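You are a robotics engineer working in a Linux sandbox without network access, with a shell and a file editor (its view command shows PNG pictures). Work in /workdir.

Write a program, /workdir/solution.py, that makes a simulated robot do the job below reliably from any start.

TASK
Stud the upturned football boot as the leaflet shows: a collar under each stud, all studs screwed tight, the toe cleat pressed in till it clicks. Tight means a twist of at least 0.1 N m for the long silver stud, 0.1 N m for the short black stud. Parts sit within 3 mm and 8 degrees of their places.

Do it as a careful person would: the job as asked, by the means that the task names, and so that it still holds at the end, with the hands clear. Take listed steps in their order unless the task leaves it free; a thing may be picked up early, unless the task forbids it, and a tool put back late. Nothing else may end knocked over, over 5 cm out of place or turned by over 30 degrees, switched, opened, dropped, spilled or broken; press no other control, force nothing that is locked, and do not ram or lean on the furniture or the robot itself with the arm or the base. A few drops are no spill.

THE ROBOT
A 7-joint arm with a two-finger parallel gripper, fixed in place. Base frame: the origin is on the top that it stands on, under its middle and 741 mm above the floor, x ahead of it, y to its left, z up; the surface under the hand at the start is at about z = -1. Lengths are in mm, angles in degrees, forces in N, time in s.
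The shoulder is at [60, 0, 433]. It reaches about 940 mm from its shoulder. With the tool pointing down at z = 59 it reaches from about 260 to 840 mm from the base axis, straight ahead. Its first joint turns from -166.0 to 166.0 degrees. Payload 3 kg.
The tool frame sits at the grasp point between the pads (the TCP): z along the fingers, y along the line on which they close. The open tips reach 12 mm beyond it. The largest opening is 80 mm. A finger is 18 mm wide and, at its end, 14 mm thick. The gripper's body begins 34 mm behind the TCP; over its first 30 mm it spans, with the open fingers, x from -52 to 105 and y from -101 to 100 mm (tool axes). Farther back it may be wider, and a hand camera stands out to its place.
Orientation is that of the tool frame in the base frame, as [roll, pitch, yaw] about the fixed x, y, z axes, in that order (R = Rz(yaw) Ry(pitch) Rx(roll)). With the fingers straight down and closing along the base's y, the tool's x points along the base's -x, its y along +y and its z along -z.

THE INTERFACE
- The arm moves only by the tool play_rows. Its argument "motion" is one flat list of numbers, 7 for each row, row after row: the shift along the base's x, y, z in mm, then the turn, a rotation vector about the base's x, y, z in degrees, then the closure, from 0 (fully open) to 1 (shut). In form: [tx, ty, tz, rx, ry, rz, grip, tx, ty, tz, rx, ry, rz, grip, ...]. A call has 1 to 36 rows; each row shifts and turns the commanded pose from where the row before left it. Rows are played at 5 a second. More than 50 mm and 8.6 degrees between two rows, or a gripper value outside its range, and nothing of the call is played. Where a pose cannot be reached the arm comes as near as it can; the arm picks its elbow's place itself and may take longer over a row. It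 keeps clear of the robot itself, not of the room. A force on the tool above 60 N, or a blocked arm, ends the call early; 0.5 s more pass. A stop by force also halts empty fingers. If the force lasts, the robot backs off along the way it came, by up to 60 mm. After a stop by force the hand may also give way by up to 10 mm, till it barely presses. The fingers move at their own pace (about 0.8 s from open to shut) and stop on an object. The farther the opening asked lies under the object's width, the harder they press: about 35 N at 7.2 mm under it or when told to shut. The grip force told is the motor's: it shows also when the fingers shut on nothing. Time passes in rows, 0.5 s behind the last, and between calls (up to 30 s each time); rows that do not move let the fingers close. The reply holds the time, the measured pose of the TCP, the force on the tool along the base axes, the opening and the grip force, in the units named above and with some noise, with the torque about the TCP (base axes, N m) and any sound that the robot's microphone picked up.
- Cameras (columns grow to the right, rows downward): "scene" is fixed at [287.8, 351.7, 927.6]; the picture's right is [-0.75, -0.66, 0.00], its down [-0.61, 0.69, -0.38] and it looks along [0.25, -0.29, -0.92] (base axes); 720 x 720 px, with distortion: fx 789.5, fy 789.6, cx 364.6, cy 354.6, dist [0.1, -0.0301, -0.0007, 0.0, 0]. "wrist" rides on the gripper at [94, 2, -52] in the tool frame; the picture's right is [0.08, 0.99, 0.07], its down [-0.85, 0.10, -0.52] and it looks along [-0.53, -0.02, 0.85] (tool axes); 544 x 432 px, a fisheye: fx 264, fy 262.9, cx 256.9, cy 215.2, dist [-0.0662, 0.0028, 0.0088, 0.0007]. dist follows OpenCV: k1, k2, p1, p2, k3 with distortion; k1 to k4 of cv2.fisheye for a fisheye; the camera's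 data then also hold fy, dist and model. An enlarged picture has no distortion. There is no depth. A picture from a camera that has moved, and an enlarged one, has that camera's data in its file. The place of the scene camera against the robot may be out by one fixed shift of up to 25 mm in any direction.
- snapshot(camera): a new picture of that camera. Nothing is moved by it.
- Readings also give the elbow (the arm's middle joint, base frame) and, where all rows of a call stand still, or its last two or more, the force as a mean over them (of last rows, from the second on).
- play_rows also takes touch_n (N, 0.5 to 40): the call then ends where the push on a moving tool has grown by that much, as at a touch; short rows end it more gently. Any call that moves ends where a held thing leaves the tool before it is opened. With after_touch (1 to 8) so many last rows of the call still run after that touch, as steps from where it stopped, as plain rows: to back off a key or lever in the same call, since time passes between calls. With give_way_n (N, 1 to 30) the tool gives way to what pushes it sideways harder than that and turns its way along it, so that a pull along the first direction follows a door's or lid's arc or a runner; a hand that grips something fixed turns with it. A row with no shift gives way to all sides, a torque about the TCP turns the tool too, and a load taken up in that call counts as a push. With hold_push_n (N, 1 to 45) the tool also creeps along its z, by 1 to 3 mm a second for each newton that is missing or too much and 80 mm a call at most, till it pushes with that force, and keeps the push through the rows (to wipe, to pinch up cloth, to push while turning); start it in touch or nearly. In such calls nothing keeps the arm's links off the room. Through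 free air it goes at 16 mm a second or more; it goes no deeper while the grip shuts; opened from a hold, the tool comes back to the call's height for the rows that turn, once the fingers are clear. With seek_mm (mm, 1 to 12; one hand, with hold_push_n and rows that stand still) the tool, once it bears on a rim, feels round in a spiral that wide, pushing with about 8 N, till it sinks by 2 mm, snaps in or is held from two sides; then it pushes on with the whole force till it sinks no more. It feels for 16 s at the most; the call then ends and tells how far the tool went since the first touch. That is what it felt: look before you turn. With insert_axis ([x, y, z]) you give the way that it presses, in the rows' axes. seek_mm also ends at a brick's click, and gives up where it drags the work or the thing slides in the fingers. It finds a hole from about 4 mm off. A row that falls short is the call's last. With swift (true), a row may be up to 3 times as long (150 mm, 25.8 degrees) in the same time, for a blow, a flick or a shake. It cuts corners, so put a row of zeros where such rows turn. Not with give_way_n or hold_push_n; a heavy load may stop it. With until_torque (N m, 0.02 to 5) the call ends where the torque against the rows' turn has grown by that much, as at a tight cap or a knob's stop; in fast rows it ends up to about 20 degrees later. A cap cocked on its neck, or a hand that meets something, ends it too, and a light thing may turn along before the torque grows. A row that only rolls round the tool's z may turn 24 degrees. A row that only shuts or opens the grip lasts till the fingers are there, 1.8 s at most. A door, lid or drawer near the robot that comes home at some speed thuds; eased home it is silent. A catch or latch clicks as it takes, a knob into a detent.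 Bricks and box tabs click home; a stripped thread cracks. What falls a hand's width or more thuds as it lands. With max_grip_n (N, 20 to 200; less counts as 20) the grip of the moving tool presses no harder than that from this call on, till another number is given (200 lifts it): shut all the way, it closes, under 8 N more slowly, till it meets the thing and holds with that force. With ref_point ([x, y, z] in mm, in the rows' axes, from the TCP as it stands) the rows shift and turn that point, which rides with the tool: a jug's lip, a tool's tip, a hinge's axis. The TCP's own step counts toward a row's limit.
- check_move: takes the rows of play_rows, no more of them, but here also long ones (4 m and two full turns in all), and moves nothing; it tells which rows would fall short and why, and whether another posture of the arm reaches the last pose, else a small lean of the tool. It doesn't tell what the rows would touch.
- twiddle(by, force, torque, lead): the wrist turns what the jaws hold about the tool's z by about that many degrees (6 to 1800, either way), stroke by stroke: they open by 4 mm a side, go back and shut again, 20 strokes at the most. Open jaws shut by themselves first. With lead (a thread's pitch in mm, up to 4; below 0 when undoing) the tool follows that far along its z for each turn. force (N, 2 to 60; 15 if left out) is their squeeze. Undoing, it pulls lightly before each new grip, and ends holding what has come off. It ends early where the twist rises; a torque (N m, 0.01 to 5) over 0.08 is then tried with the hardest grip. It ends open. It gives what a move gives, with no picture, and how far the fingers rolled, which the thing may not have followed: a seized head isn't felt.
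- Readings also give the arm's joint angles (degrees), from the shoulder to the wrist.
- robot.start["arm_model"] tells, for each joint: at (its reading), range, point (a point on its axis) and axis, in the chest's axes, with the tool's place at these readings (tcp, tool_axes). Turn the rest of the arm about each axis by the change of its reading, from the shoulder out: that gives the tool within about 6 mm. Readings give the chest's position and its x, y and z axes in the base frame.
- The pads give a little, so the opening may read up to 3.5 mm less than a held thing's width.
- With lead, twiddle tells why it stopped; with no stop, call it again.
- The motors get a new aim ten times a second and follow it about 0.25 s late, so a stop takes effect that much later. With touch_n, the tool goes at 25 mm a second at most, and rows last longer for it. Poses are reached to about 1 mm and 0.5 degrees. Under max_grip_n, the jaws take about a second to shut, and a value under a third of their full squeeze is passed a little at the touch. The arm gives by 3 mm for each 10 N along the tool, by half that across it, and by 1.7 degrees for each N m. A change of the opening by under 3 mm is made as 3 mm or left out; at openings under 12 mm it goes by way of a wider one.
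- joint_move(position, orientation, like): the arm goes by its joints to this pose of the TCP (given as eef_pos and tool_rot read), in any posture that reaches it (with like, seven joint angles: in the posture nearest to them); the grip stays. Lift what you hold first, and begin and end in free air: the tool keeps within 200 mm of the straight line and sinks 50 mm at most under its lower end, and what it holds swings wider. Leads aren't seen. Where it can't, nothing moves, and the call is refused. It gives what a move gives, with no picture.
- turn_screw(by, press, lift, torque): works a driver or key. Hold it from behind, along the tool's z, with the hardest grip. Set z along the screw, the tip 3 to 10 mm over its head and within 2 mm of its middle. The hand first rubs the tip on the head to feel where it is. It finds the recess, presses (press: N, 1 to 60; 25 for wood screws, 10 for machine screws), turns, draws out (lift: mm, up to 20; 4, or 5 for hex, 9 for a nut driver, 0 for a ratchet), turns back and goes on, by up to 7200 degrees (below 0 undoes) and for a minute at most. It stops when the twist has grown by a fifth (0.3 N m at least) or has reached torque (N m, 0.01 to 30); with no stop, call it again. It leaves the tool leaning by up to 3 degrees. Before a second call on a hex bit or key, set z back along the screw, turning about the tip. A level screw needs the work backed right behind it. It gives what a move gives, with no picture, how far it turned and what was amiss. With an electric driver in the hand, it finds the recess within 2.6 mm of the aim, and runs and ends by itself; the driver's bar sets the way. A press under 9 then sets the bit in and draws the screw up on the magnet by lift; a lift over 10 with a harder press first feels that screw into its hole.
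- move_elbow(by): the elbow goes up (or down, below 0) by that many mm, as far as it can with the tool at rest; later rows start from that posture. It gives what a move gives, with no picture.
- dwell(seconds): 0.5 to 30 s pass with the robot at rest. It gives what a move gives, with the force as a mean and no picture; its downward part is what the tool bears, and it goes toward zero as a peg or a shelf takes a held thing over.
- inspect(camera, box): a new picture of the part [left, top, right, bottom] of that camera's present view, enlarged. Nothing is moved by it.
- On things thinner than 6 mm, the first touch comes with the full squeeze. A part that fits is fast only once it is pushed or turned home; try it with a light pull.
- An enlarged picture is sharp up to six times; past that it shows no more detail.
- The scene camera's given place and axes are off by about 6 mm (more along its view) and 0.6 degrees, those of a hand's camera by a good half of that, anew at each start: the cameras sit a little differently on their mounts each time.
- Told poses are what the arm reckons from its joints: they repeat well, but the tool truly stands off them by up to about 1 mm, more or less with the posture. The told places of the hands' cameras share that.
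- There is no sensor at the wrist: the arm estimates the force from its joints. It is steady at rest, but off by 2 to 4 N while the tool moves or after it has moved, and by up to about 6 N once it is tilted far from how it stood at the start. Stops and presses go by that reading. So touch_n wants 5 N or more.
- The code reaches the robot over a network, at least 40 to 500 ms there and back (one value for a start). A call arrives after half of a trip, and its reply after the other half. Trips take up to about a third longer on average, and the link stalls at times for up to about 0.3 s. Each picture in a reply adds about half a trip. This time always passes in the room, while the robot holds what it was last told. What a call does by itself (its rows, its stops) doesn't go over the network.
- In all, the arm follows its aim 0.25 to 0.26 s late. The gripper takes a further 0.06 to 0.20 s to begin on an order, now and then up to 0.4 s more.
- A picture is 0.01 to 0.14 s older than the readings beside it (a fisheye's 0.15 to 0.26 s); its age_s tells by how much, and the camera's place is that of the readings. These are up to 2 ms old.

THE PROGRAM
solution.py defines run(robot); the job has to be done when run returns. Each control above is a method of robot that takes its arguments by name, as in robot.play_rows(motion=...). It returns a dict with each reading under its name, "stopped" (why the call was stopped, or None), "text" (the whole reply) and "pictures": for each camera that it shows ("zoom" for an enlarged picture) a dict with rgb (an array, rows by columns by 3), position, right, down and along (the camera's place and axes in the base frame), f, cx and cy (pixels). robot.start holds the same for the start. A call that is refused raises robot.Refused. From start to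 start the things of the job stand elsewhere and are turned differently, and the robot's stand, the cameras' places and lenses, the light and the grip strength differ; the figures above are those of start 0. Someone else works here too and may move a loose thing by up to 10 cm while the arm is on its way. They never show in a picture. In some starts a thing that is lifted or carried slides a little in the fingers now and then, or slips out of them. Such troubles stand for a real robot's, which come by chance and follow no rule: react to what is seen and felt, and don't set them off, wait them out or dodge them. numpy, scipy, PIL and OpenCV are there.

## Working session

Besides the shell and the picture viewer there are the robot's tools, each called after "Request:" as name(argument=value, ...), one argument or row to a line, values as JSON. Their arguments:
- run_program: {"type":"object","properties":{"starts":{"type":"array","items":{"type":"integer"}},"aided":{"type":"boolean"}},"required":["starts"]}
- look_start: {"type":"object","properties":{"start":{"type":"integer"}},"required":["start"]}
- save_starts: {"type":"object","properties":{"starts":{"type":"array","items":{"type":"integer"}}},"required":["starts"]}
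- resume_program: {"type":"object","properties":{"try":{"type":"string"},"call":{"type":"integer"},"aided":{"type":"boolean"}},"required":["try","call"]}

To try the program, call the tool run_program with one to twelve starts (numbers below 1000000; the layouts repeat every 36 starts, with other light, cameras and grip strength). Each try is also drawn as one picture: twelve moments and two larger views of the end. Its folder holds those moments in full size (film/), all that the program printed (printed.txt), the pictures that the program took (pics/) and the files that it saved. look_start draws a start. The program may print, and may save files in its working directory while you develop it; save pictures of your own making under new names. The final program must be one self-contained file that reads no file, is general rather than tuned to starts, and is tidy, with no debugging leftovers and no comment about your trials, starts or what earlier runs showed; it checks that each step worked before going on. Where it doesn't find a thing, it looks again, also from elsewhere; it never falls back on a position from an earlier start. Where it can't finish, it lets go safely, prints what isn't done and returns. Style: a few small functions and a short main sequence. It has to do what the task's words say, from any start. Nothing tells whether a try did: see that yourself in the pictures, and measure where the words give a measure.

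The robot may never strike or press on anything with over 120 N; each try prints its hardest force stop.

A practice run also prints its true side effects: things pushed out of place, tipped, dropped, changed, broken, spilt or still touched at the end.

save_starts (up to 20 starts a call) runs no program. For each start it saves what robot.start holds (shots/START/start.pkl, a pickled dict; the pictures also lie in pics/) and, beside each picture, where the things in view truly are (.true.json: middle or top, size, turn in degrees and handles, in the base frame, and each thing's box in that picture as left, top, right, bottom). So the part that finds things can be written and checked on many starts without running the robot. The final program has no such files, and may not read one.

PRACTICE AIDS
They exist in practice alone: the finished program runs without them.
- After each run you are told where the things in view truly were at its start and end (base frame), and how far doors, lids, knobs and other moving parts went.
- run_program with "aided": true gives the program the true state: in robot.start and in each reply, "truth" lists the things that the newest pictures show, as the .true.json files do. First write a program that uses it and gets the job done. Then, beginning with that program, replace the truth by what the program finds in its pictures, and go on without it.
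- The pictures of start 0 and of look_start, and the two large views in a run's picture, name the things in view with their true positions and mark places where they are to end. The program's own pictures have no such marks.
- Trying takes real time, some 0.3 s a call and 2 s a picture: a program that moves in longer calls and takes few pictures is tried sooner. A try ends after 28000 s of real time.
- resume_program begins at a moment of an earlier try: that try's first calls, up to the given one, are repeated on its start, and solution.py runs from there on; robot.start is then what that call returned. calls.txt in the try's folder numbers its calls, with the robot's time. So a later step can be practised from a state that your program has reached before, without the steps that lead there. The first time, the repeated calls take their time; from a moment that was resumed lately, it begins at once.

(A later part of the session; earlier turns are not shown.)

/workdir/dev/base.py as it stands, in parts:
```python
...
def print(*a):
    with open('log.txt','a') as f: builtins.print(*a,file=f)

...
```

```bash
cd /workdir && ls; ls dev; cat dev/lg.sh dev/tr.py dev/mz.py dev/lib.py dev/ed.py; python3 dev/tr.py 020 | cut -c1-200 | head -120
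```

```text
__pycache__
dev
mk.sh
pics
runs
shots
solution.py
src
start0
view
ba0.py
base.py
dims.py
dims2.py
e1.py
e2.py
e3.py
e4.py
e5.py
e6.py
e7.py
e8.py
ed.py
hook.py
lay.py
lay2.py
lg.sh
lib.py
mont.py
mz.py
ortho.py
sole.py
src_ctx3
t_boot.py
t_cal.py
t_cal2.py
t_ex.py
t_fit.py
t_lay.py
t_plan.py
t_sc.py
t_surv.py
t_wall.py
t_why.py
tr.py
truth.py
x1.py
x2.py
x3.py
x4.py
x5.py
#!/bin/bash
# lg.sh rundir from to
sed -n "/#$2 /,/#$3 /p" /workdir/runs/$1/log.txt | grep -v -E '(inspect|snapshot)$' | sed "s/ Tz.* o / o /; s/ q \[[^]]*\]//; s/: the force on the tool changed.*//; s/ t [0-9.]* / /; s/stops so far[^N]*N//; s/ s [01]\.[0-9]*//; s/'//g" | cut -c1-${4:-190}
import sys,glob,re
for d in sorted(glob.glob(f'/workdir/runs/{sys.argv[1]}*'),key=lambda d:int(d.split('start')[1])):
    n=0;out=[];step=-1;t=0;tail=''
    for l in open(d+'/log.txt'):
        m=re.match(r'\s+#(\d+)',l)
        if m: n=int(m[1])
        elif l.startswith('====='): step+=l.strip().endswith(' 0')
        elif l.startswith('TROUBLE'): out.append(f"{step}#{n} "+l[8:].strip().replace('the ','').replace('silver ','').replace('black ','')[:34])
        elif l.startswith(('make_room','set_down')): out.append(f"{step}#{n} "+l[:3].upper())
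        elif l.startswith('real'): tail=l.strip()
        elif l.startswith('Traceback'): out.append('CRASH')
    print(d.split('/')[-1],tail,'|','; '.join(out))
import sys,glob,os
sys.path.insert(0,'/workdir/dev')
from mont import *
# usage: mz.py out cols size files...
out,cols,size=sys.argv[1],int(sys.argv[2]),int(sys.argv[3])
fs=sys.argv[4:]
ims=[]
for f in fs:
    im=cv2.imread(f); k=size/max(im.shape[:2]); im=cv2.resize(im,None,fx=k,fy=k,interpolation=cv2.INTER_AREA if k<1 else cv2.INTER_CUBIC)
    c=np.zeros((size,size,3),np.uint8); c[:im.shape[0],:im.shape[1]]=im[:size,:size]; ims.append(c)
cv2.imwrite('/workdir/view/'+out+'.png',mont(ims,cols,None,[os.path.basename(f)[:-4] for f in fs]))
import sys,glob,json,pickle,os
sys.path.insert(0,'/workdir/dev')
from mont import mont
import types
M=types.ModuleType('sol'); sys.modules['sol']=M
exec(compile(''.join(open(f).read() for f in sorted(glob.glob('/workdir/src/*.py'))),'sol','exec'),M.__dict__)
globals().update({k:v for k,v in M.__dict__.items() if not k.startswith('__')})
np.set_printoptions(precision=2,suppress=True,linewidth=170)
def load(f,x=None):
    d=json.load(open(f[:-4]+'.json')); d['rgb']=cv2.imread(f)[...,::-1].copy()
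    if 'dist' in d: d['dist']=np.array(d['dist'])
    v=View.of(d)
    if x is not None: v=replace(v,pos=v.pos+v.axes@x[:3],axes=v.axes@turn(*x[3:]))
    return v
def draw(view,things,half=20,px=400,screens=(),gain=1.0,mid=None,above=False):
    p=view.patch(things[0].p if mid is None else mid,half,2*half/px,above); im=(255*(np.nan_to_num(p.rgb)/255)**(1/gain)).astype('u1')[:px,:px,::-1].copy()
    for t in things:
        for u in t.edges(p,screens)[1]: cv2.circle(im,tuple((u*4).round().astype(int)),3,(0,255,0),-1,cv2.LINE_AA,2)
    return cv2.resize(im,(px,px))
def things(T,key):
    if isinstance(T,dict): T=T['things']
    return [t for t in T if key in t['name']]
def unplain(o):
    if isinstance(o,dict) and 'focal' in o: return View(o['rgb'] if o['rgb'].ndim==3 else cv2.imdecode(o['rgb'],1),o['pos'],o['axes'],o['focal'],o['centre'],o.get('fisheye',o.get('dist')))
    if isinstance(o,dict) and 'kind' in o and 'R' in o: return Thing(**o)
    if isinstance(o,list): return [unplain(x) for x in o]
    if isinstance(o,dict): return {k:unplain(x) for k,x in o.items()}
    return o
def kept(f): return unplain(pickle.load(open(f,'rb')))
h=open('/workdir/dev/hook.py').read(); exec(h[h.index('def _fmt'):h.index('def note')])
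def note(*a): print(*map(_fmt,a))
M.note=note
def plane(v,T,xs,ys,k,g=10):
    X,Y=np.meshgrid(np.arange(*xs,1/k),np.arange(ys[1],ys[0],-1/k))
    im=sample(v.rgb,v.project(T.world(np.stack([X,Y,0*X],-1))))[...,::-1].copy()
    for a in range(*xs,g): im[::3,int((a-xs[0])*k)]=(0,200,0) if a%50 else (0,0,255)
    for a in range(ys[0]+g,ys[1],g): im[int((ys[1]-a)*k),::3]=(0,200,0) if a%50 else (0,0,255)
    return im
class Rb:
    n=0
    def check_move(s,**k): s.n+=1; return {}
def world_of(f):
    D=kept(f); st=int(f.split('start')[1].split('/')[0]); r=Rb(); r.start=pickle.load(open(f'/workdir/shots/{st%36}/start.pkl','rb')); arm=Arm(r); arm.mount=D.pop('mount')
    return arm,Bench(**{k:v for k,v in D.items() if k in Bench.__dataclass_fields__})
def why(arm,bench,p,n=6):
    ob=bench.obstacles(p.middle); rows=[]
    for (hd,c),pi in itertools.product(grasp_headings(p,bench),range(-25,56,5)):
        h,sl=hand_on(p,tool_axes(hd,pi),foot(p))
        if in_reach(h):
            f=finger_room(h,width(p)+PLAY,ob); b=body_room(arm,h,ob)
            rows.append((min(f+4,b),round(wrap(hd-bearing(bench.boot.R[:,0]))),pi,round(f,1),round(b,1),round(sl,1),int(np.argmin([outside(o,h.world(arm.skin)).min() for o in ob]))))
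    return [r[1:] for r in sorted(rows)[::-1][:n]]
def sub(f,a,b,n=1):
    f='/workdir/src/'+f; s=open(f).read(); assert a in s,(f,a); open(f,'w').write(s.replace(a,b,n))
def between(f,a,b,new):
    f='/workdir/src/'+f; s=open(f).read(); i=s.index(a); j=s.index(b,i) if b else len(s); open(f,'w').write(s[:i]+new+s[j:])
020_start0 real 2357.88 cpu 111.19 | 6#222 MAK; 10#400 stud cannot be made out in fingers
020_start3 real 357.37 cpu 77.32 | 0#52 blue collar is not where it was; 0#59 blue collar is not where it was; 0#70 blue collar is not where it was; 0#83 blue collar is not where it was; 0#92 blue col
020_start7 real 880.89 cpu 300.69 | 1#79 MAK; 2#124 MAK; 2#139 there is no room to take stud; 2#143 there is no room to take stud; 2#159 there is no room to take stud; 2#163 there is no room to take s
020_start9 real 800.42 cpu 122.30 | 3#174 stud does not come tight; 3#185 stud is not where it was; 3#196 stud is not where it was; 3#215 stud is not where it was; 3#224 stud is not where it was; 3#23
020_start17 real 2924.25 cpu 376.02 | 1#86 MAK; 11#452 MAK; 12#560 cleat does not click; 12#580 SET; 12#597 SET; 12#622 MAK; 12#640 cleat is not where it was; 12#673 fingers do not get down round clea
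020_start20 real 588.52 cpu 124.83 | 1#81 there is no room to take blue coll; 2#126 stud and its place are not seen wh; 2#138 stud and its place are not seen wh; 2#146 SET; 2#157 stud is not where it 
020_start22 real 1004.08 cpu 190.28 | 1#74 MAK; 2#116 MAK; 2#129 MAK; 3#187 there is no room to take stud; 3#202 stud is not where it was; 3#213 stud is not where it was; 3#222 stud is not where it wa
020_start33 real 2129.81 cpu 193.80 | 5#213 orange collar is not where it was; 8#317 stud and its place are not seen wh; 8#330 stud and its place are not seen wh; 8#337 SET; 8#354 SET; 8#375 SET; 8#39
```

```bash
cd /workdir && dev/lg.sh 020_start9 135 176 220
```

```text
  #135 play4 {touch_n: 6} [438.4,287.6,132.2] [179.9,-0.2,-98.0] F [0.5,-0.2,2.4] o 23.00
  #136 play2 {max_grip_n: 20} [438.6,287.6,132.3] [179.9,-0.2,-98.0] F [0.6,-0.7,2.3] o 14.60
  #137 twid0 {by: 950, lead: 0.8, force: 30, torque: 0.2} [438.1,286.4,132.8] [179.9,0.0,-148.9] F [1.2,-0.9,0.2] o 23.80 fingers rolled: 950.0 strokes: 7
  #138 play5  [438.0,286.3,162.7] [179.9,0.0,-148.9] F [0.3,-1.9,-0.3] o 23.80
  #139 play10  [439.1,287.2,162.3] [180.0,-0.2,-97.9] F [0.6,-1.8,1.3] o 23.80
  #140 play5  [438.7,287.1,152.3] [-180.0,-0.1,-98.1] F [0.7,-1.4,1.6] o 23.80
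  #141 play5 {touch_n: 6} [439.0,287.1,136.5] [-180.0,-0.2,-97.6] F [0.6,0.8,2.7] o 23.80
  #142 play5 {touch_n: 6} [439.0,287.0,132.5] [-180.0,-0.1,-97.5] F [0.8,-0.9,1.8] o 23.80
  #143 play2 {max_grip_n: 20} [438.7,287.1,132.6] [-180.0,-0.1,-97.6] F [1.6,-0.8,1.7] o 12.90
  #144 twid0 {by: 950, lead: 0.8, force: 30, torque: 0.2} [438.1,284.9,132.7] [179.9,-0.1,160.4] F [2.4,-0.3,0.0] o 21.60 fingers rolled: 862.0 strokes: 7 stopped: the twist at the wrist rose to the torque asked for
  #145 play5  [437.4,284.6,162.7] [179.9,-0.1,160.4] F [1.4,-0.5,-1.0] o 21.60
collar shift [ 0.   -2.35  0.  ]
height_over <silver stud [438.43 284.57 117.03] yaw 130.0 tilt 0.0 sc 0.73> [-0.04 -0.1  -0.22]
===== silver stud [-90, -20, 0] 0
plan <silver stud [739.69 259.24  16.69] yaw 57.4 tilt 0.0 sc 0.53> heading 150.00 pitch 0.00 slant 0.00 room 17.15
  #147 play12  [739.2,259.6,195.6] [179.9,-0.2,148.4] F [-1.2,-1.2,0.0] o 21.60
  #148 play8  [739.8,259.0,59.2] [179.8,-0.1,148.5] F [0.0,-1.1,2.2] o 21.60
seen <silver stud [741.22 260.21  16.69] yaw 42.1 tilt 0.0 sc 0.66> [232.     2.68 -94.5 ]
  #150 play1  [741.0,260.6,51.6] [179.8,-0.1,148.5] F [-0.7,-1.1,1.3] o 21.60
  #151 play6 {touch_n: 6} [741.0,260.3,33.2] [179.8,-0.1,148.5] F [-0.5,-1.3,1.5] o 21.60
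  #152 play4 {touch_n: 6} [741.2,260.5,29.7] [-179.7,-0.1,148.5] F [-0.1,-0.8,0.9] o 21.60
  #153 play2 {max_grip_n: 20} [741.1,260.5,29.5] [-179.7,-0.1,148.5] F [-0.2,-0.8,1.0] o 14.30
  #154 play5  [741.4,260.2,59.0] [-179.7,-0.1,148.5] F [1.1,-0.4,0.0] o 14.30
placing 165.00 0.10 0.31
  #155 play14  [493.2,257.3,194.9] [180.0,0.3,163.5] F [2.0,-1.2,0.7] o 14.30
  #156 play6  [494.0,257.4,150.4] [-179.9,0.2,163.5] F [0.1,-0.5,0.9] o 14.30
  #157 play6 {touch_n: 6} [494.2,257.2,132.4] [-179.9,0.2,163.5] F [-0.2,-1.4,1.8] o 14.30
  #158 play12 {touch_n: 6} [495.0,257.2,128.3] [-180.0,-0.3,163.5] F [-0.3,-0.9,2.0] o 14.30 stopped in row 9
  #159 play2  [494.1,256.9,128.4] [-180.0,-0.3,163.5] F [0.8,-0.7,1.3] o 14.30
gauge <silver stud [494.02 256.9  116.05] yaw 58.0 tilt 1.6 sc 0.71> in hand [ 0.01 -0.02 12.35] was [-0.28 -0.12 12.81] slant -1.27 0.10
  #161 play10  [437.7,247.1,155.2] [-180.0,-0.3,163.5] F [-0.6,-1.7,2.0] o 14.30
sight <blue collar [437.78 246.55 109.4 ] yaw 87.6 tilt 0.0 sc 0.84> [ 0.12 -0.4   0.  ] slid 0.35 0.70
  #163 play1  [437.5,247.0,154.3] [179.7,1.1,163.4] F [0.2,-1.1,0.9] o 14.30
  #164 play2  [437.4,246.5,140.3] [179.9,1.6,163.4] F [0.2,-1.0,1.5] o 14.30
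  #165 play1  [437.2,246.6,138.0] [179.9,1.6,163.4] F [0.3,-0.8,2.1] o 14.30
  #166 play19 {touch_n: 6} [437.6,247.1,133.3] [-179.8,1.1,163.5] F [-0.1,-1.8,1.4] o 14.60 stopped in row 9
offer silver stud 0 before [ 0.24  0.12 16.25] after [ 0.11 -0.41 11.55] sunk 3.04
  #167 play9 {hold_push_n: 4, insert_axis: [0, 0, -1], ref_point: [0.1989584468559542, -0.12491502209462624, -12.346885197854206]} [438.0,247.1,132.9] [180.0,1.2,118.3] F [2.6,-0.7,4.9] o 14.60
  #168 play2 {max_grip_n: 20} [437.8,247.1,132.8] [-179.9,1.2,118.4] F [2.5,-0.8,1.2] o 22.70
  #169 play5  [437.7,247.1,162.0] [-179.9,1.2,118.4] F [2.2,-0.7,-1.3] o 22.70
  #170 play22  [438.0,246.5,162.1] [-179.9,-0.2,-101.7] F [0.1,-1.7,1.4] o 22.70
  #171 play5  [437.3,246.6,152.4] [-180.0,-0.2,-101.8] F [0.0,-0.6,2.7] o 22.70
  #172 play5 {touch_n: 6} [437.4,246.9,136.4] [-180.0,-0.2,-101.8] F [-0.4,-0.5,1.0] o 22.70
  #173 play5 {touch_n: 6} [437.9,246.7,132.7] [-180.0,-0.2,-101.8] F [-0.5,0.9,1.3] o 22.70
  #174 play2 {max_grip_n: 20} [437.8,246.5,132.6] [-179.8,0.3,-101.8] F [-0.2,0.4,1.0] o 0.00
TROUBLE the silver stud does not come tight
===== silver stud [-90, -20, 0] 1
  #175 play13  [522.7,263.7,239.3] [-180.0,0.0,-150.3] F [0.1,-0.7,0.6] o 0.00
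  #176 play3  [522.6,263.7,239.4] [-180.0,0.0,-150.2] F [0.2,-0.7,0.8] o 0.00
```

```bash
cd /workdir && dev/lg.sh 020_start20 78 140 200
```

```text
  #78 play10 {touch_n: 6} [316.8,455.0,133.9] [-179.8,0.3,-123.5] F [0.5,-0.3,0.8] o 21.80 stopped in row 10
offer blue collar 0 before [-0.17 -0.07  7.18] after [-0.11  0.08  0.08] sunk 5.86
  #79 play2 {max_grip_n: 20} [316.8,455.0,133.9] [-179.8,0.3,-123.5] F [0.6,-0.3,0.7] o 31.80
  #80 play5  [316.9,454.8,163.5] [-179.8,0.3,-123.5] F [0.1,-0.5,-1.0] o 31.80
height_over <blue collar [316.97 455.47 120.7 ] yaw -4.4 tilt 0.0 sc 0.91> [-0.07  0.04  0.29]
===== blue collar [-90, -20, 0] 0
TROUBLE there is no room to take the blue collar
===== blue collar [-90, -20, 0] 1
  #82 play9  [290.7,364.3,251.6] [179.7,0.2,-122.7] F [-0.3,0.9,-0.3] o 31.80
  #83 play3  [290.8,364.6,251.5] [179.7,0.1,-122.7] F [-0.4,0.7,-0.2] o 31.80
relocate <boot [290.9  362.96 120.7 ] yaw -93.4 tilt 0.0 sc 0.89> [1.38 0.33 0.  ]
  fine <boot [291.06 363.37 120.7 ] yaw -93.5 tilt 0.0 sc 0.90>
stray <blue collar [316.58 454.89 120.7 ] yaw 2.9 tilt 0.0 sc 0.57>
plan <blue collar [316.58 454.89 120.7 ] yaw 2.9 tilt 0.0 sc 0.57> heading -30.00 pitch 0.00 slant 0.00 room 28.85
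  #86 play5  [316.7,455.2,250.6] [179.8,-0.2,-123.3] F [-0.4,-0.9,-0.1] o 31.80
  #87 play7  [316.5,454.8,163.9] [179.8,0.0,-123.3] F [0.4,0.0,0.2] o 31.80
seen <blue collar [316.79 455.68 120.7 ] yaw 3.3 tilt 0.0 sc 0.61> [-91.43  19.56   4.  ]
  #89 play1  [316.7,455.4,155.5] [-179.9,0.0,-123.7] F [0.3,0.1,0.1] o 31.80
  #90 play6 {touch_n: 6} [316.4,455.7,137.3] [-179.9,0.0,-123.7] F [-0.1,1.3,-0.3] o 31.80
  #91 play4 {touch_n: 6} [316.5,455.9,133.6] [-179.9,0.0,-123.7] F [-0.3,1.0,0.1] o 31.80
  #92 play2 {max_grip_n: 20} [316.7,455.7,133.6] [-179.9,0.0,-123.3] F [-0.2,0.7,0.2] o 21.80
  #93 play5  [316.5,455.3,163.5] [-179.9,0.0,-123.3] F [-0.5,0.7,0.7] o 21.80
placing -30.00 0.00 0.00
  #94 play5  [284.4,394.4,194.4] [-179.9,0.1,-123.3] F [0.2,1.0,-0.3] o 21.80
  #95 play6  [284.4,394.6,155.8] [-179.9,0.0,-123.3] F [0.4,0.6,0.4] o 21.80
  #96 play6 {touch_n: 6} [284.6,394.4,137.5] [-179.9,0.0,-123.3] F [-0.6,0.0,0.6] o 21.80
  #97 play12 {touch_n: 6} [284.8,394.6,133.5] [-179.9,0.0,-123.3] F [0.0,-0.2,1.1] o 21.80 stopped in row 6
  #98 play2  [284.8,394.6,133.5] [-179.9,0.0,-123.3] F [0.2,-0.2,1.0] o 21.80
gauge <blue collar [284.04 393.75 120.96] yaw 4.2 tilt 1.3 sc 0.73> in hand [ 1.13  0.19 12.54] was [-0.03 -0.06 12.9 ] slant -1.27 0.00
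  #100 play10  [276.8,457.8,166.5] [-179.9,0.1,-123.8] F [-1.1,-0.7,0.9] o 21.80
sight <insert [275.92 457.3  120.7 ] yaw -3.6 tilt 0.0 sc 0.77> [-0.59 -0.34  0.  ] slid 0.26 0.79
  #102 play1  [276.8,457.7,165.5] [-180.0,1.2,-123.8] F [-0.6,-0.1,0.9] o 21.80
  #103 play3  [276.3,458.3,143.4] [180.0,1.2,-123.3] F [-0.6,-1.0,1.0] o 21.80
  #104 play1  [276.2,458.3,141.3] [180.0,1.2,-123.3] F [-0.5,-1.2,0.9] o 21.80
  #105 play1  [276.3,458.2,140.3] [180.0,1.2,-123.3] F [-0.8,-1.0,0.7] o 21.80
  #106 play1  [276.4,458.1,141.5] [180.0,1.2,-123.3] F [-0.8,-1.0,-0.3] o 21.80
  #107 play11 {touch_n: 6} [276.6,457.9,133.5] [180.0,1.2,-123.9] F [-1.0,-0.5,0.5] o 21.60 stopped in row 11
offer blue collar 0 before [-0.07 -0.23  8.24] after [-0.01  0.03  0.24] sunk 5.71
  #108 play2 {max_grip_n: 20} [276.6,457.9,133.5] [180.0,1.2,-123.9] F [-0.9,-0.5,0.2] o 31.60
  #109 play5  [276.3,458.1,163.4] [-180.0,1.3,-123.8] F [-0.5,-0.4,0.0] o 31.60
height_over <blue collar [276.31 457.83 120.7 ] yaw -3.8 tilt 0.0 sc 0.93> [ 0.05 -0.03  0.61]
===== silver stud [-90, 20, 0] 0
plan <silver stud [323.87 125.53  36.25] yaw 1.5 tilt 180.0 sc 0.76> heading -30.00 pitch 5.00 slant -175.00 room 15.18
  #111 play19  [324.3,124.6,195.1] [174.4,-13.2,-122.8] F [0.3,-0.1,-0.6] o 24.40
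  #112 play8  [323.8,125.4,65.0] [-180.0,-5.2,-123.2] F [-0.2,0.0,-0.2] o 24.40
seen <silver stud [324.92 125.16  19.75] yaw 61.4 tilt 0.0 sc 0.81> [230.55  47.48 -94.5 ]
  #114 play1  [325.7,125.4,55.4] [179.9,-5.2,-123.2] F [-0.6,0.8,-0.1] o 24.40
  #115 play6 {touch_n: 6} [325.8,125.4,37.5] [179.9,-5.2,-123.7] F [-0.7,0.0,0.0] o 24.40
  #116 play5 {touch_n: 6} [326.2,125.4,33.8] [-180.0,-5.2,-123.7] F [-0.1,0.2,-0.5] o 24.40
  #117 play2 {max_grip_n: 20} [325.3,125.4,33.0] [-180.0,-5.1,-123.7] F [0.2,0.7,-0.7] o 16.20
  #118 play5  [325.8,125.3,63.6] [-179.9,-5.0,-123.7] F [0.7,-0.4,-0.9] o 16.20
placing -30.00 5.10 0.00
  #119 play20  [285.3,395.6,195.0] [-179.9,-4.8,-123.2] F [-0.1,-0.6,0.7] o 16.20
  #120 play5  [284.6,395.3,162.8] [179.8,-4.9,-123.5] F [1.2,1.0,0.7] o 16.20
  #121 play6 {touch_n: 6} [285.1,395.8,145.3] [179.8,-4.9,-123.5] F [0.9,0.8,1.4] o 16.20
  #122 play13 {touch_n: 6} [284.9,395.8,140.8] [179.8,-4.9,-123.5] F [0.9,0.7,1.2] o 16.20 stopped in row 8
  #123 play2  [284.9,395.8,140.8] [179.8,-4.9,-123.5] F [1.0,0.7,1.4] o 16.20
gauge <silver stud [284.2  395.02 127.89] yaw 61.5 tilt 0.3 sc 0.71> in hand [-0.07  0.11 12.96] was [-0.76  0.18 13.24] slant 4.68 5.10
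  #125 play10  [319.3,458.6,167.8] [-179.9,-5.1,-123.5] F [0.3,0.0,1.3] o 16.00
sight <blue collar [314.1  449.99 120.7 ] yaw -3.7 tilt 0.0 sc 0.02> [ 4.96 -2.45 -0.  ] slid 0.28 0.74
TROUBLE the silver stud and its place are not seen where they should be
===== silver stud [-90, 20, 0] 1
  #127 play10  [291.1,363.6,250.5] [-179.9,-0.4,-122.5] F [0.0,0.5,-0.3] o 16.00
  #128 play3  [291.1,363.6,250.4] [179.8,0.1,-122.5] F [-0.5,0.5,-0.5] o 16.00
relocate <boot [290.84 362.94 120.7 ] yaw -93.4 tilt 0.0 sc 0.89> [1.01 0.14 0.  ]
  fine <boot [290.89 363.38 120.7 ] yaw -93.4 tilt 0.0 sc 0.89>
placing 0.00 4.68 0.32
  #131 play6  [284.7,395.6,250.3] [-179.7,-4.8,-93.8] F [0.1,-0.7,-0.5] o 16.20
  #132 play7  [284.8,395.9,162.9] [179.8,-4.7,-93.3] F [0.3,-0.5,-0.2] o 16.00
  #133 play6 {touch_n: 6} [285.3,395.6,144.4] [179.8,-4.8,-93.3] F [0.1,-0.6,-0.2] o 16.00
  #134 play12 {touch_n: 6} [284.8,395.3,140.9] [179.8,-4.7,-93.3] F [0.1,0.2,-0.1] o 16.20 stopped in row 7
  #135 play2  [284.8,395.4,140.9] [179.8,-4.7,-93.3] F [0.0,0.0,-0.1] o 16.20
gauge <silver stud [284.92 394.59 127.89] yaw 91.7 tilt 0.5 sc 0.70> in hand [-0.27 -0.21 13.03] was [-0.07  0.11 12.96] slant 4.53 4.68
  #137 play10  [317.2,458.3,167.5] [-179.7,-4.7,-93.4] F [0.6,-0.5,-0.4] o 16.00
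sight <blue collar [316.5  449.51 120.7 ] yaw -3.3 tilt 0.0 sc 0.18> [ 4.73 -0.09  0.  ] slid 0.10 0.66
TROUBLE the silver stud and its place are not seen where they should be
===== silver stud [-90, 20, 0] 2
  #139 play11  [291.0,363.4,250.7] [180.0,0.0,-122.1] F [0.6,0.8,-0.6] o 16.00
  #140 play3  [291.0,363.3,250.5] [180.0,0.0,-122.6] F [0.7,0.8,-0.4] o 16.00
```

```bash
cd /workdir && cat > dev/t_thread.py <<'E'
import re,glob,sys
for d in sorted(sum((glob.glob(f'runs/{a}*') for a in sys.argv[1:]),[])):
    L=open(d+'/log.txt').read().split('\n'); out=[]
    for i,l in enumerate(L):
        if l.startswith('offer') and 'stud' in l:
            aft=re.search(r'before \[(.*?)\] after \[(.*?)\]',l); row=[l.split()[1][0],'b',' '.join(aft[1].split()[:2]),'a',' '.join(aft[2].split())]
            tot=0;ops=[]
            for m in L[i+1:]:
                if m.startswith(('=====','offer')): break
                if 'hold_push' in m: row+=['F',re.search(r'F (\S+)',m)[1],'Tz',re.search(r'Tz (\S+)',m)[1], 'rot',re.search(r'\] (\[\S+\]) F',m)[1]]
                if 'max_grip' in m: ops.append(re.search(r' o (\S+)',m)[1][:-1])
                if 'rolled' in m: tot+=float(re.search(r'rolled: (\S+)',m)[1])
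                if 'heard' in m: row+=[m[m.index('heard'):]]
            print(d[5:],*row,ops[1:],tot)
E
python3 dev/t_thread.py 019 020; ls runs/020_start9 | head -40; cat runs/020_start9/printed.txt
```

```text
019_start0 s b 0.15 0.53 a -0.12 0.37 11.08 F [2.1,-3.1,3.7] Tz 0.00 rot [179.7,0.6,151.6] [] 1675.0
019_start0 s b -0.05 0.14 a 0.08 -0.15 11.18 F [-0.4,-0.2,3.9] Tz 0.10 rot [180.0,0.4,136.6] [] 1624.0
019_start0 b b -0.02 0.53 a 0.31 0.44 11.37 F [-3.6,-0.9,4.4] Tz -0.08 rot [-180.0,-19.1,33.4] [] 1666.0
019_start0 b b 0.39 0.05 a 0.08 -0.22 11.2 F [-2.0,0.3,5.7] Tz -0.02 rot [179.8,4.3,153.7] [] 1658.0
019_start0 b b -0. -0.34 a 0.58 -0.15 11.11 F [0.3,-3.3,2.6] Tz -0.03 rot [180.0,15.6,153.4] [] 1658.0
019_start0 b b 0.43 -0.02 a 0.14 -0.42 11.61 F [-0.7,-3.4,-7.8] Tz 0.19 rot [179.7,31.4,-132.0] [] 1708.0
019_start17 s b 0.19 0.33 a 0.4 -0.01 12.69 F [1.3,2.6,4.4] Tz 0.19 rot [179.9,17.0,148.7] [] 1754.0
019_start29 s b -0.12 0.08 a -0.24 -0.35 14.08 F [-0.8,1.0,5.9] Tz 0.04 rot [-179.9,0.0,42.1] [] 2446.0
019_start29 s b 0.12 0.29 a -0.23 0.07 14.81 F [-5.2,-0.2,3.2] Tz 0.12 rot [-179.8,0.5,71.6] [] 0
019_start3 s b 0.31 -0.35 a -0.13 -0.03 13.17 F [-2.4,-3.0,4.5] Tz -0.08 rot [-179.9,-3.6,104.0] [] 2122.0
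019_start3 s b -0.41 0.11 a -0.28 0.59 12.96 F [1.7,-4.0,3.4] Tz 0.00 rot [180.0,5.7,104.4] [] 0
019_start33 s b -0.16 0.26 a 0.09 -0.33 13.31 F [0.4,-1.3,5.3] Tz 0.10 rot [-179.8,6.0,-131.8] [] 1749.0
019_start33 s b 0.42 -0.04 a -0.18 -0.26 13.62 F [-3.2,-5.3,3.3] Tz 0.21 rot [-179.7,2.0,108.0] [] 1730.0
019_start33 b b 0.22 0.29 a 0.21 0.61 13.26 F [-4.0,-5.1,5.3] Tz 0.36 rot [-179.7,17.1,108.5] [] 1726.0
019_start33 b b 0.38 0.12 a -0.36 0. 12.75 F [-0.3,-1.0,4.3] Tz 0.23 rot [179.9,-3.9,138.3] [] 1691.0
019_start33 b b -0.32 0.13 a -0.49 0.04 13.47 F [-2.7,-2.1,3.8] Tz 0.38 rot [-179.9,28.4,153.5] [] 1726.0
020_start0 s b 0.25 0.37 a 0.23 -0.23 11.07 F [-0.9,-1.2,4.2] Tz 0.04 rot [179.9,-4.6,135.9] ['14.1', '12.9'] 1622.0
020_start0 s b -0.2 -0.36 a 0.2 -0.03 11.47 F [-3.2,-3.9,5.3] Tz -0.07 rot [-179.9,-0.2,106.0] ['14.4', '12.9'] 1685.0
020_start0 b b 0.36 0.28 a -0.21 0.17 11.17 F [-2.8,-2.9,3.9] Tz -0.17 rot [180.0,-23.9,92.0] ['14.7', '12.9'] 1684.0
020_start0 b b -0.1 -0.5 a 0.31 -0.44 10.86 F [-0.6,-0.7,3.4] Tz -0.04 rot [179.9,5.8,-147.9] ['12.9', '12.6'] 1632.0
020_start0 b b -0.14 -0.4 a -0.1 -0.24 11.5 F [-2.8,-0.1,0.4] Tz 0.03 rot [-180.0,19.6,107.2] ['12.9', '12.6'] 1684.0
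020_start0 b b -0.33 0.18 a -0.14 -0.25 13.11 F [-1.3,1.0,5.2] Tz -0.03 rot [-179.9,29.5,-132.6] ['12.9', '12.6'] 1684.0
020_start17 s b 0.53 0.18 a 0.54 -0.27 12.56 F [-3.3,3.3,4.1] Tz -0.04 rot [179.9,16.2,-165.3] ['14.4', '14.9'] 1812.0
020_start17 s b 0.45 0.34 a -0.16 0.01 12.39 F [-3.1,0.0,1.1] Tz -0.15 rot [179.8,-30.2,59.3] ['16.2', '15.5'] 1812.0
020_start17 b b 0.2 -0.34 a 0.68 -0.46 12.29 F [-0.3,1.0,4.0] Tz -0.07 rot [180.0,-19.0,59.5] ['15.3', '15.1'] 1812.0
020_start17 b b -0.26 0.31 a 0.04 0.69 12.41 F [-0.8,3.3,5.0] Tz -0.05 rot [-180.0,-3.4,44.6] ['16.2', '15.2'] 1863.0
020_start17 b b -0.19 0.36 a -0.29 -0.24 12.61 F [-4.3,-3.8,1.0] Tz -0.03 rot [179.7,0.6,134.1] ['16.0', '16.3'] 1833.0
020_start17 b b 0.19 0.16 a -0.34 -0.28 12.52 F [1.8,-0.4,1.7] Tz -0.31 rot [179.7,-42.1,-150.2] ['15.4', '14.9'] 1812.0
020_start22 s b -0.29 0.23 a 0.03 -0.65 14.08 F [-2.4,-0.2,5.2] Tz -0.08 rot [179.8,5.5,-160.8] ['16.3', '16.3', '16.6'] 2402.0
020_start33 s b 0.42 0.18 a 0.19 -0.08 12.92 F [-0.1,-2.9,4.0] Tz 0.15 rot [179.8,0.9,-146.6] ['15.7', '16.0'] 1735.0
020_start33 s b 0.49 -0.21 a -0.01 -0.25 12.93 F [-1.4,-1.7,4.9] Tz 0.04 rot [179.9,5.6,-86.8] ['16.2', '15.7'] 1735.0
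020_start9 s b 0.09 -0.11 a 0.24 -0.03 11.09 F [1.5,-1.0,4.5] Tz 0.28 rot [-179.8,16.5,-121.8] ['14.6', '12.9'] 1812.0
020_start9 s b 0.24 0.12 a 0.11 -0.41 11.55 F [2.6,-0.7,4.9] Tz 0.01 rot [180.0,1.2,118.3] ['0.0'] 0
bench51.pkl
calls.txt
f0056_seen.pkl
f0056_seen.png
f0067_held.pkl
f0067_held.png
f0069_site.pkl
f0069_site.png
f0076_done.pkl
f0076_done.png
f0079_seen.pkl
f0079_seen.png
f0090_held.pkl
f0090_held.png
f0092_site.pkl
f0092_site.png
f0099_done.pkl
f0099_done.png
f0108_seen.pkl
f0108_seen.png
f0122_held.pkl
f0122_held.png
f0124_site.pkl
f0124_site.png
f0146_done.pkl
f0146_done.png
f0149_seen.pkl
f0149_seen.png
f0160_held.pkl
f0160_held.png
f0162_site.pkl
f0162_site.png
f0185_seen.pkl
f0185_seen.png
f0196_seen.pkl
f0196_seen.png
f0205_seen.pkl
f0205_seen.png
f0209_seen.pkl
f0209_seen.png
Not fitted: 1 x silver stud, 4 x orange collar, 4 x black stud, 1 x cleat (the silver stud is not where it was).
```

```bash
cd /workdir && cat > solution.py <<'E'
def run(robot):
    r=robot.snapshot(camera="wrist")
    for t in r["truth"]:
        if 'stud' in t['name']: print(t)
    robot.inspect(camera="wrist",box=[160,120,360,320])
E
grep -n "^16[5-9]\|^17[0-4]" runs/020_start9/calls.txt | cut -c1-200; sed -n '/#170 /p' runs/020_start9/log.txt
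```

```text
165:165 453.4 s play_rows
166:166 455.8 s play_rows
167:167 458.2 s play_rows
168:168 459.8 s play_rows
169:169 461.4 s play_rows
170:170 466.4 s play_rows
171:171 468.0 s play_rows
172:172 469.6 s play_rows
173:173 471.2 s play_rows
174:174 473.5 s play_rows
  #170 play22  t 466.40 [438.0,246.5,162.1] [-179.9,-0.2,-101.7] F [0.1,-1.7,1.4] Tz 0.12 o 22.70 q [24,17,8,146,-8,18,-39]
```

Request:
resume_program(
  try="020_start9",
  call=169,
  aided=true,
)

```text
start 9: the program ran to its end; ended at 462 s after 2 calls; force stops 0; side effects: none; picture: runs/021_start9/film.png
truly, at the start (base frame, mm): blue stud collar middle [285.0, 357.0, 8.0], turned -160.0 degrees; blue stud collar middle [417.0, 420.0, -4.0], turned -87.0 degrees; orange stud collar middle [320.0, 384.0, 8.0], turned 124.0 degrees; orange stud collar middle [308.0, 292.0, 8.0], turned -69.0 degrees; orange stud collar middle [122.0, 244.0, -4.0], turned 44.0 degrees; orange stud collar middle [590.0, 359.0, 8.0], turned 135.0 degrees; long silver stud middle [740.0, 262.0, 21.0], turned -48.0 degrees; long silver stud middle [696.0, 220.0, 21.0], turned -1.0 degrees; short black stud middle [697.0, 263.0, 19.0], turned -1.0 degrees; short black stud middle [698.0, 307.0, 19.0], turned 48.0 degrees; short black stud middle [739.0, 219.0, 19.0], turned -69.0 degrees; short black stud middle [741.0, 306.0, 19.0], turned 15.0 degrees; white toe cleat middle [324.0, 191.0, 18.0], turned -1.0 degrees; football boot stand middle [523.0, 267.0, 59.0], turned -1.0 degrees; blue work t-shirt middle [43.0, 399.0, 36.0], its own corners (two of the hem, then the upper outer ends) [[49.0, 305.0, -4.0], [24.0, 410.0, -6.0], [170.0, 316.0, 5.0], [-18.0, 331.0, -6.0]],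 the middle of its top edge [77.0, 508.0, -3.0], 12% lying open; studding leaflet middle [513.0, 545.0, 125.0], turned -2.0 degrees
truly, at the end (base frame, mm): blue stud collar middle [438.0, 286.0, 113.0], turned -166.0 degrees; blue stud collar middle [437.0, 248.0, 113.0], turned -97.0 degrees; orange stud collar middle [320.0, 384.0, 8.0], turned 124.0 degrees; orange stud collar middle [308.0, 292.0, 8.0], turned -69.0 degrees; orange stud collar middle [122.0, 244.0, -4.0], turned 44.0 degrees; orange stud collar middle [590.0, 359.0, 8.0], turned 135.0 degrees; long silver stud middle [493.0, 96.0, -1.0], turned -154.0 degrees; long silver stud middle [438.0, 286.0, 121.0], turned -80.0 degrees; short black stud middle [697.0, 263.0, 19.0], turned -1.0 degrees; short black stud middle [698.0, 306.0, 19.0], turned 48.0 degrees; short black stud middle [739.0, 219.0, 19.0], turned -69.0 degrees; short black stud middle [741.0, 306.0, 19.0], turned 15.0 degrees; white toe cleat middle [324.0, 191.0, 18.0], turned -1.0 degrees; football boot stand middle [523.0, 266.0, 59.0], turned -1.0 degrees; studding board middle [523.0, 267.0, 5.0], turned -1.0 degrees; studding leaflet middle [513.0, 545.0, 125.0], turned -2.0 degrees
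{'name': 'blue stud collar', 'centre': [438.0, 286.0, 113.0], 'size': [21.0, 21.0, 8.0], 'yaw': -166.0, 'tilt': 0, 'foot_top_z': [109.0, 117.0]}
{'name': 'blue stud collar', 'centre': [437.0, 248.0, 113.0], 'size': [21.0, 21.0, 8.0], 'yaw': -97.0, 'tilt': 0, 'foot_top_z': [109.0, 117.0]}
{'name': 'orange stud collar', 'centre': [320.0, 384.0, 8.0], 'size': [21.0, 21.0, 8.0], 'yaw': 124.0, 'tilt': 0, 'foot_top_z': [4.0, 11.0]}
{'name': 'orange stud collar', 'centre': [308.0, 292.0, 8.0], 'size': [21.0, 21.0, 8.0], 'yaw': -69.0, 'tilt': 0, 'foot_top_z': [4.0, 11.0]}
{'name': 'orange stud collar', 'centre': [122.0, 244.0, -4.0], 'size': [21.0, 21.0, 8.0], 'yaw': 44.0, 'tilt': 0, 'foot_top_z': [-7.0, 0.0]}
{'name': 'orange stud collar', 'centre': [590.0, 359.0, 8.0], 'size': [21.0, 21.0, 8.0], 'yaw': 135.0, 'tilt': 0, 'foot_top_z': [4.0, 11.0]}
{'name': 'long silver stud', 'centre': [493.0, 96.0, -1.0], 'size': [16.0, 14.0, 22.0], 'yaw': -154.0, 'tilt': 90, 'foot_top_z': [-11.0, 10.0]}
{'name': 'long silver stud', 'centre': [438.0, 286.0, 121.0], 'size': [16.0, 14.0, 22.0], 'yaw': -80.0, 'tilt': 0, 'foot_top_z': [110.0, 132.0]}
{'name': 'short black stud', 'centre': [697.0, 263.0, 19.0], 'size': [16.0, 14.0, 18.0], 'yaw': -1.0, 'tilt': 0, 'foot_top_z': [10.0, 28.0]}
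{'name': 'short black stud', 'centre': [698.0, 306.0, 19.0], 'size': [16.0, 14.0, 18.0], 'yaw': 48.0, 'tilt': 0, 'foot_top_z': [10.0, 28.0]}
{'name': 'short black stud', 'centre': [739.0, 219.0, 19.0], 'size': [16.0, 14.0, 18.0], 'yaw': -69.0, 'tilt': 0, 'foot_top_z': [10.0, 28.0]}
{'name': 'short black stud', 'centre': [741.0, 306.0, 19.0], 'size': [16.0, 14.0, 18.0], 'yaw': 15.0, 'tilt': 0, 'foot_top_z': [10.0, 28.0]}
{'name': 'studding board', 'centre': [523.0, 267.0, 5.0], 'size': [527.0, 245.0, 24.0], 'yaw': -1.0, 'tilt': 0, 'foot_top_z': [-7.0, 17.0]}
{'name': 'studding leaflet', 'centre': [513.0, 545.0, 125.0], 'size': [420.0, 193.0, 265.0], 'yaw': -2.0, 'tilt': 0, 'foot_top_z': [-7.0, 258.0]}
```

```bash
cd /workdir && cat > solution.py <<'E'
def run(robot):
    def p(tag,rows,**k):
        r=robot.play_rows(motion=[x for row in rows for x in (*row,1)],**k)
        print(tag,r['time'],r['eef_pos'],r['tool_rot'],r['wrist_force'],r['wrist_torque'][2],r['opening'],r['stopped'],[l for l in r['text'].split('\n') if 'heard' in l or 'mean' in l])
    Z=[0]*6
    p('rest',[Z]*2)
    for i in range(4):
        p('turn',[[0,0,0,0,0,-5]]*9,hold_push_n=4,insert_axis=[0,0,-1],ref_point=[0.2,-0.12,-12.3])
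        p('pull',[[0,0,1,0,0,0]]*4+[Z]*2)
        p('back',[[0,0,-1,0,0,0]]*4+[Z]*2)
E
grep -n "hold_push" runs/020_start9/log.txt | cut -c1-30
```

```text
156:  #129 play9 {'hold_push_n
203:  #167 play9 {'hold_push_n
```

Request:
resume_program(
  try="020_start9",
  call=166,
)

```text
start 9: the program ran to its end; ended at 479 s after 13 calls; force stops 0; side effects: stud tip is still touched; picture: runs/022_start9/film.png
truly, at the start (base frame, mm): blue stud collar middle [285.0, 357.0, 8.0], turned -160.0 degrees; blue stud collar middle [417.0, 420.0, -4.0], turned -87.0 degrees; orange stud collar middle [320.0, 384.0, 8.0], turned 124.0 degrees; orange stud collar middle [308.0, 292.0, 8.0], turned -69.0 degrees; orange stud collar middle [122.0, 244.0, -4.0], turned 44.0 degrees; orange stud collar middle [590.0, 359.0, 8.0], turned 135.0 degrees; long silver stud middle [740.0, 262.0, 21.0], turned -48.0 degrees; long silver stud middle [696.0, 220.0, 21.0], turned -1.0 degrees; short black stud middle [697.0, 263.0, 19.0], turned -1.0 degrees; short black stud middle [698.0, 307.0, 19.0], turned 48.0 degrees; short black stud middle [739.0, 219.0, 19.0], turned -69.0 degrees; short black stud middle [741.0, 306.0, 19.0], turned 15.0 degrees; white toe cleat middle [324.0, 191.0, 18.0], turned -1.0 degrees; football boot stand middle [523.0, 267.0, 59.0], turned -1.0 degrees; blue work t-shirt middle [43.0, 399.0, 36.0], its own corners (two of the hem, then the upper outer ends) [[49.0, 305.0, -4.0], [24.0, 410.0, -6.0], [170.0, 316.0, 5.0], [-18.0, 331.0, -6.0]], the middle of its top edge [77.0, 508.0, -3.0], 12% lying open; studding leaflet middle [513.0, 545.0, 125.0], turned -2.0 degrees
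truly, at the end (base frame, mm): blue stud collar middle [438.0, 286.0, 113.0], turned -166.0 degrees; blue stud collar middle [437.0, 248.0, 113.0], turned -124.0 degrees; orange stud collar middle [320.0, 384.0, 8.0], turned 124.0 degrees; orange stud collar middle [308.0, 291.0, 8.0], turned -69.0 degrees; orange stud collar middle [122.0, 244.0, -4.0], turned 44.0 degrees; orange stud collar middle [590.0, 359.0, 8.0], turned 135.0 degrees; long silver stud middle [434.0, 244.0, 127.0], turned -93.0 degrees; long silver stud middle [438.0, 286.0, 121.0], turned -80.0 degrees; short black stud middle [697.0, 263.0, 19.0], turned -1.0 degrees; short black stud middle [698.0, 306.0, 19.0], turned 48.0 degrees; short black stud middle [739.0, 219.0, 19.0], turned -69.0 degrees; short black stud middle [741.0, 306.0, 19.0], turned 15.0 degrees; white toe cleat middle [324.0, 191.0, 18.0], turned -1.0 degrees; football boot stand middle [523.0, 266.0, 59.0], turned -1.0 degrees; studding board middle [523.0, 267.0, 5.0], turned -1.0 degrees; studding leaflet middle [513.0, 545.0, 125.0], turned -2.0 degrees
rest 456.8 [437.3, 247.2, 133.0] [-179.8, 1.1, 163.5] [-0.1, -1.7, 1.4] -0.04 14.6 None ['mean force: [-0.13, -1.77, 1.41]']
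turn 459.2 [438.2, 247.1, 132.8] [179.9, 1.2, 118.5] [1.8, 0.0, 5.3] -0.03 14.6 None []
pull 461.0 [437.6, 247.0, 135.9] [179.9, 1.2, 118.5] [0.5, 0.0, 0.0] -0.02 14.6 None ['mean force: [0.52, -0.16, -0.01]']
back 462.8 [437.6, 247.3, 132.9] [179.9, 1.2, 118.5] [-0.1, 0.0, 3.3] -0.03 14.6 None ['mean force: [-0.25, -0.01, 3.52]']
turn 465.2 [438.1, 246.9, 132.9] [-179.9, 1.2, 73.1] [0.9, 0.5, 2.8] 0.05 14.6 None []
pull 467.0 [437.6, 246.8, 136.0] [-179.9, 1.2, 73.3] [-0.1, -0.5, 0.2] 0.0 14.6 None ['mean force: [-0.11, -0.55, 0.21]']
back 468.9 [438.0, 246.9, 134.5] [-179.9, 1.2, 73.3] [-0.8, 0.1, 10.1] 0.09 14.6 None ['mean force: [-1.27, -0.07, 10.33]']
turn 470.9 [437.8, 247.2, 134.4] [180.0, 1.1, 42.8] [0.6, 1.4, 2.3] -0.04 14.6 None []
pull 472.7 [437.4, 247.4, 138.2] [-179.9, 1.1, 42.7] [0.1, -0.5, 0.8] -0.05 14.3 None ['mean force: [0.17, -0.58, 0.89]']
back 474.5 [437.9, 247.1, 134.4] [-179.9, 1.1, 42.7] [-0.4, -0.3, 2.4] 0.04 14.3 None ['mean force: [-0.26, -0.29, 2.43]']
turn 475.3 [437.8, 247.2, 134.4] [-179.9, 1.1, 42.7] [-0.4, -0.3, 2.3] 0.04 14.3 None []
pull 477.1 [437.8, 246.6, 138.4] [-179.9, 1.1, 42.8] [1.1, -0.1, 1.5] 0.01 14.3 None ['mean force: [1.19, -0.2, 1.5]']
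back 478.9 [438.0, 247.2, 134.1] [-179.9, 1.1, 42.7] [1.0, -0.3, 1.1] 0.27 14.3 None ['mean force: [0.89, -0.35, 1.04]']
```

```bash
cd /workdir && sed -n '/#120 /,/#131 /p' runs/020_start9/log.txt | cut -c1-260 | tail -9; cat > solution.py <<'E'
def run(robot):
    def p(tag,rows,**k):
        r=robot.play_rows(motion=[x for row in rows for x in (*row,1)],**k)
        print(tag,r['time'],r['eef_pos'],r['tool_rot'],r['wrist_force'],r['wrist_torque'][2],r['opening'],r['stopped'],[l for l in r['text'].split('\n') if 'heard' in l])
    Z=[0]*6
    p('rest',[Z]*2)
    for i in range(5):
        p('turn',[[0,0,0,0,0,-5]]*(1+2*i),hold_push_n=4,insert_axis=[0,0,-1],ref_point=[0,0,-12.3])
        p('pull',[[0,0,1,0,0,0]]*3+[Z]*2)
        p('back',[[0,0,-1,0,0,0]]*3+[Z]*2)
E
```

```text
sight <blue collar [438.67 286.94 109.4 ] yaw 89.1 tilt 0.0 s 0.9413 sc 0.86> [-0.09  0.57  0.  ] slid 0.44 0.54
  #125 play2  t 272.20 [438.6,287.9,155.2] [-180.0,16.1,-76.6] F [0.4,-2.0,0.1] Tz 0.15 o 13.20 q [2,24,32,144,16,11,-88]
  #126 play2  t 273.20 [438.9,287.5,142.4] [179.9,16.1,-76.6] F [2.3,-0.7,3.5] Tz 0.35 o 13.20 q [3,26,30,143,15,9,-88]
  #127 play1  t 274.00 [438.6,287.3,140.1] [179.9,16.1,-76.6] F [2.5,-0.8,2.1] Tz 0.30 o 13.20 q [3,27,30,143,15,9,-88]
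  #128 play19 {'touch_n': 6} t 276.00 [438.7,287.2,134.5] [179.9,16.0,-76.6] F [1.2,-1.5,1.7] Tz 0.31 o 13.20 q [4,28,30,143,14,8,-88] stopped in row 7: the force on the tool changed by as much as was asked
offer silver stud 0 before [ 0.09 -0.11 16.69] after [ 0.24 -0.03 11.09] sunk 3.50
  #129 play9 {'hold_push_n': 4, 'insert_axis': [0, 0, -1], 'ref_point': [-0.002582319828150048, -0.49720665699487654, -14.007582714280176]} t 278.40 [438.8,287.1,134.4] [-179.8,16.5,-121.8] F [1.5,-1.0,4.5] Tz 0.28 o 13.20 q [18,27,23,146,35,-8,-56]
  #130 play2 {'max_grip_n': 20} t 279.70 [438.8,287.0,133.5] [-179.8,16.5,-121.2] F [1.5,-0.3,1.8] Tz 0.27 o 23.00 q [18,27,23,146,35,-8,-57]
  #131 play5  t 281.30 [438.5,286.6,164.2] [-179.8,16.5,-121.2] F [-0.4,-0.9,-0.8] Tz 0.04 o 23.00 q [20,21,21,148,35,-3,-55]
```

Request:
resume_program(
  try="020_start9",
  call=128,
)

```text
start 9: the program ran to its end; ended at 301 s after 16 calls; force stops 0; side effects: stud tip is still touched; picture: runs/023_start9/film.png
truly, at the start (base frame, mm): blue stud collar middle [285.0, 357.0, 8.0], turned -160.0 degrees; blue stud collar middle [417.0, 420.0, -4.0], turned -87.0 degrees; orange stud collar middle [320.0, 384.0, 8.0], turned 124.0 degrees; orange stud collar middle [308.0, 292.0, 8.0], turned -69.0 degrees; orange stud collar middle [122.0, 244.0, -4.0], turned 44.0 degrees; orange stud collar middle [590.0, 359.0, 8.0], turned 135.0 degrees; long silver stud middle [740.0, 262.0, 21.0], turned -48.0 degrees; long silver stud middle [696.0, 220.0, 21.0], turned -1.0 degrees; short black stud middle [697.0, 263.0, 19.0], turned -1.0 degrees; short black stud middle [698.0, 307.0, 19.0], turned 48.0 degrees; short black stud middle [739.0, 219.0, 19.0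], turned -69.0 degrees; short black stud middle [741.0, 306.0, 19.0], turned 15.0 degrees; white toe cleat middle [324.0, 191.0, 18.0], turned -1.0 degrees; football boot stand middle [523.0, 267.0, 59.0], turned -1.0 degrees; blue work t-shirt middle [43.0, 399.0, 36.0], its own corners (two of the hem, then the upper outer ends) [[49.0, 305.0, -4.0], [24.0, 410.0, -6.0], [170.0, 316.0, 5.0], [-18.0, 331.0, -6.0]], the middle of its top edge [77.0, 508.0, -3.0], 12% lying open; studding leaflet middle [513.0, 545.0, 125.0], turned -2.0 degrees
truly, at the end (base frame, mm): blue stud collar middle [439.0, 288.0, 113.0], turned -167.0 degrees; blue stud collar middle [438.0, 250.0, 113.0], turned -85.0 degrees; orange stud collar middle [320.0, 384.0, 8.0], turned 124.0 degrees; orange stud collar middle [308.0, 292.0, 8.0], turned -69.0 degrees; orange stud collar middle [122.0, 244.0, -4.0], turned 44.0 degrees; orange stud collar middle [590.0, 359.0, 8.0], turned 135.0 degrees; long silver stud middle [740.0, 262.0, 21.0], turned -48.0 degrees; long silver stud middle [439.0, 288.0, 125.0], turned -141.0 degrees; short black stud middle [697.0, 263.0, 19.0], turned -1.0 degrees; short black stud middle [698.0, 307.0, 19.0], turned 48.0 degrees; short black stud middle [739.0, 219.0, 19.0], turned -69.0 degrees; short black stud middle [741.0, 306.0, 19.0], turned 15.0 degrees; white toe cleat middle [324.0, 191.0, 18.0], turned -1.0 degrees; football boot stand middle [523.0, 267.0, 59.0], turned -1.0 degrees; studding board middle [523.0, 267.0, 5.0], turned -1.0 degrees; studding leaflet middle [513.0, 545.0, 125.0], turned -2.0 degrees
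rest 277.1 [438.6, 287.4, 134.7] [179.9, 16.0, -76.6] [1.2, -1.5, 1.3] 0.33 13.2 None []
turn 277.9 [438.6, 287.4, 134.7] [-179.8, 16.3, -81.5] [0.3, -0.2, 2.0] 0.24 13.2 None []
pull 279.5 [438.5, 287.4, 134.7] [-179.7, 16.3, -81.4] [1.3, -1.3, -4.4] 0.26 12.9 None []
back 281.1 [438.5, 287.4, 134.7] [-179.7, 16.3, -81.4] [0.1, -0.8, 1.8] 0.22 12.9 None []
turn 282.3 [438.6, 287.5, 134.6] [-180.0, 16.3, -96.6] [0.9, -1.2, 5.7] 0.19 12.9 None []
pull 283.9 [438.6, 287.4, 134.7] [180.0, 16.3, -96.4] [1.4, -2.0, -3.6] 0.2 12.9 None []
back 285.6 [438.6, 287.4, 134.7] [-180.0, 16.2, -96.4] [-0.2, -1.6, 5.1] 0.22 12.9 None []
turn 287.2 [438.6, 287.5, 134.7] [-179.8, 16.2, -121.5] [2.5, -1.2, 1.5] 0.22 12.9 None []
pull 288.8 [438.6, 287.5, 134.7] [-179.9, 16.2, -121.3] [1.7, -2.4, -4.9] 0.24 12.9 None []
back 290.4 [438.6, 287.5, 134.7] [-179.8, 16.3, -121.3] [0.9, -2.5, 0.6] 0.23 12.9 None []
turn 292.4 [438.8, 287.6, 134.7] [179.8, 16.4, -156.4] [2.4, -3.0, 5.6] 0.15 12.9 None []
pull 294.0 [438.8, 287.6, 134.8] [179.9, 16.3, -156.4] [2.0, -2.5, -3.7] 0.16 12.9 None []
back 295.6 [438.8, 287.8, 134.8] [179.7, 16.5, -156.4] [3.9, 0.1, 4.5] 0.16 12.9 None []
turn 298.1 [438.9, 287.3, 135.0] [179.9, 16.1, 158.5] [-0.1, -0.5, 5.2] -0.04 12.9 None []
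pull 299.7 [438.9, 287.2, 135.1] [179.9, 16.1, 158.5] [0.0, 0.0, -4.4] -0.03 12.9 None []
back 301.3 [438.9, 287.2, 135.1] [179.9, 16.1, 158.5] [-0.4, -0.7, 4.0] -0.04 12.9 None []
```

```bash
cd /workdir && cat > solution.py <<'E'
import numpy as np
def run(robot):
    def p(tag,rows,**k):
        r=robot.play_rows(motion=[float(x) for row in rows for x in (*row,1)],**k)
        print(tag,r['eef_pos'],r['tool_rot'],r['wrist_force'],r['opening'],bool(r['stopped']))
        return r
    Z=[0]*6
    r=p('pull',[[0,0,1,0,0,0]]*3+[Z]*2)
    for off in [(0,0),(-0.7,0),(0.7,-0.7),(0.7,0.7),(-0.7,0.7)]:
        p('move',[[*off,0,0,0,0]]+[[0,0,1,0,0,0],[0,0,-1,0,0,0]])
        p('touch',[[0,0,-1,0,0,0]]*10,touch_n=6)
        a=p('turn',[[0,0,0,0,0,-5]]*3,hold_push_n=4,insert_axis=[0,0,-1],ref_point=[0,0,-12.3])
        b=p('pull',[[0,0,1,0,0,0]]*3+[Z]*2)
        if b['eef_pos'][2]-a['eef_pos'][2]<1: break
E
```

```text
(no output)
```

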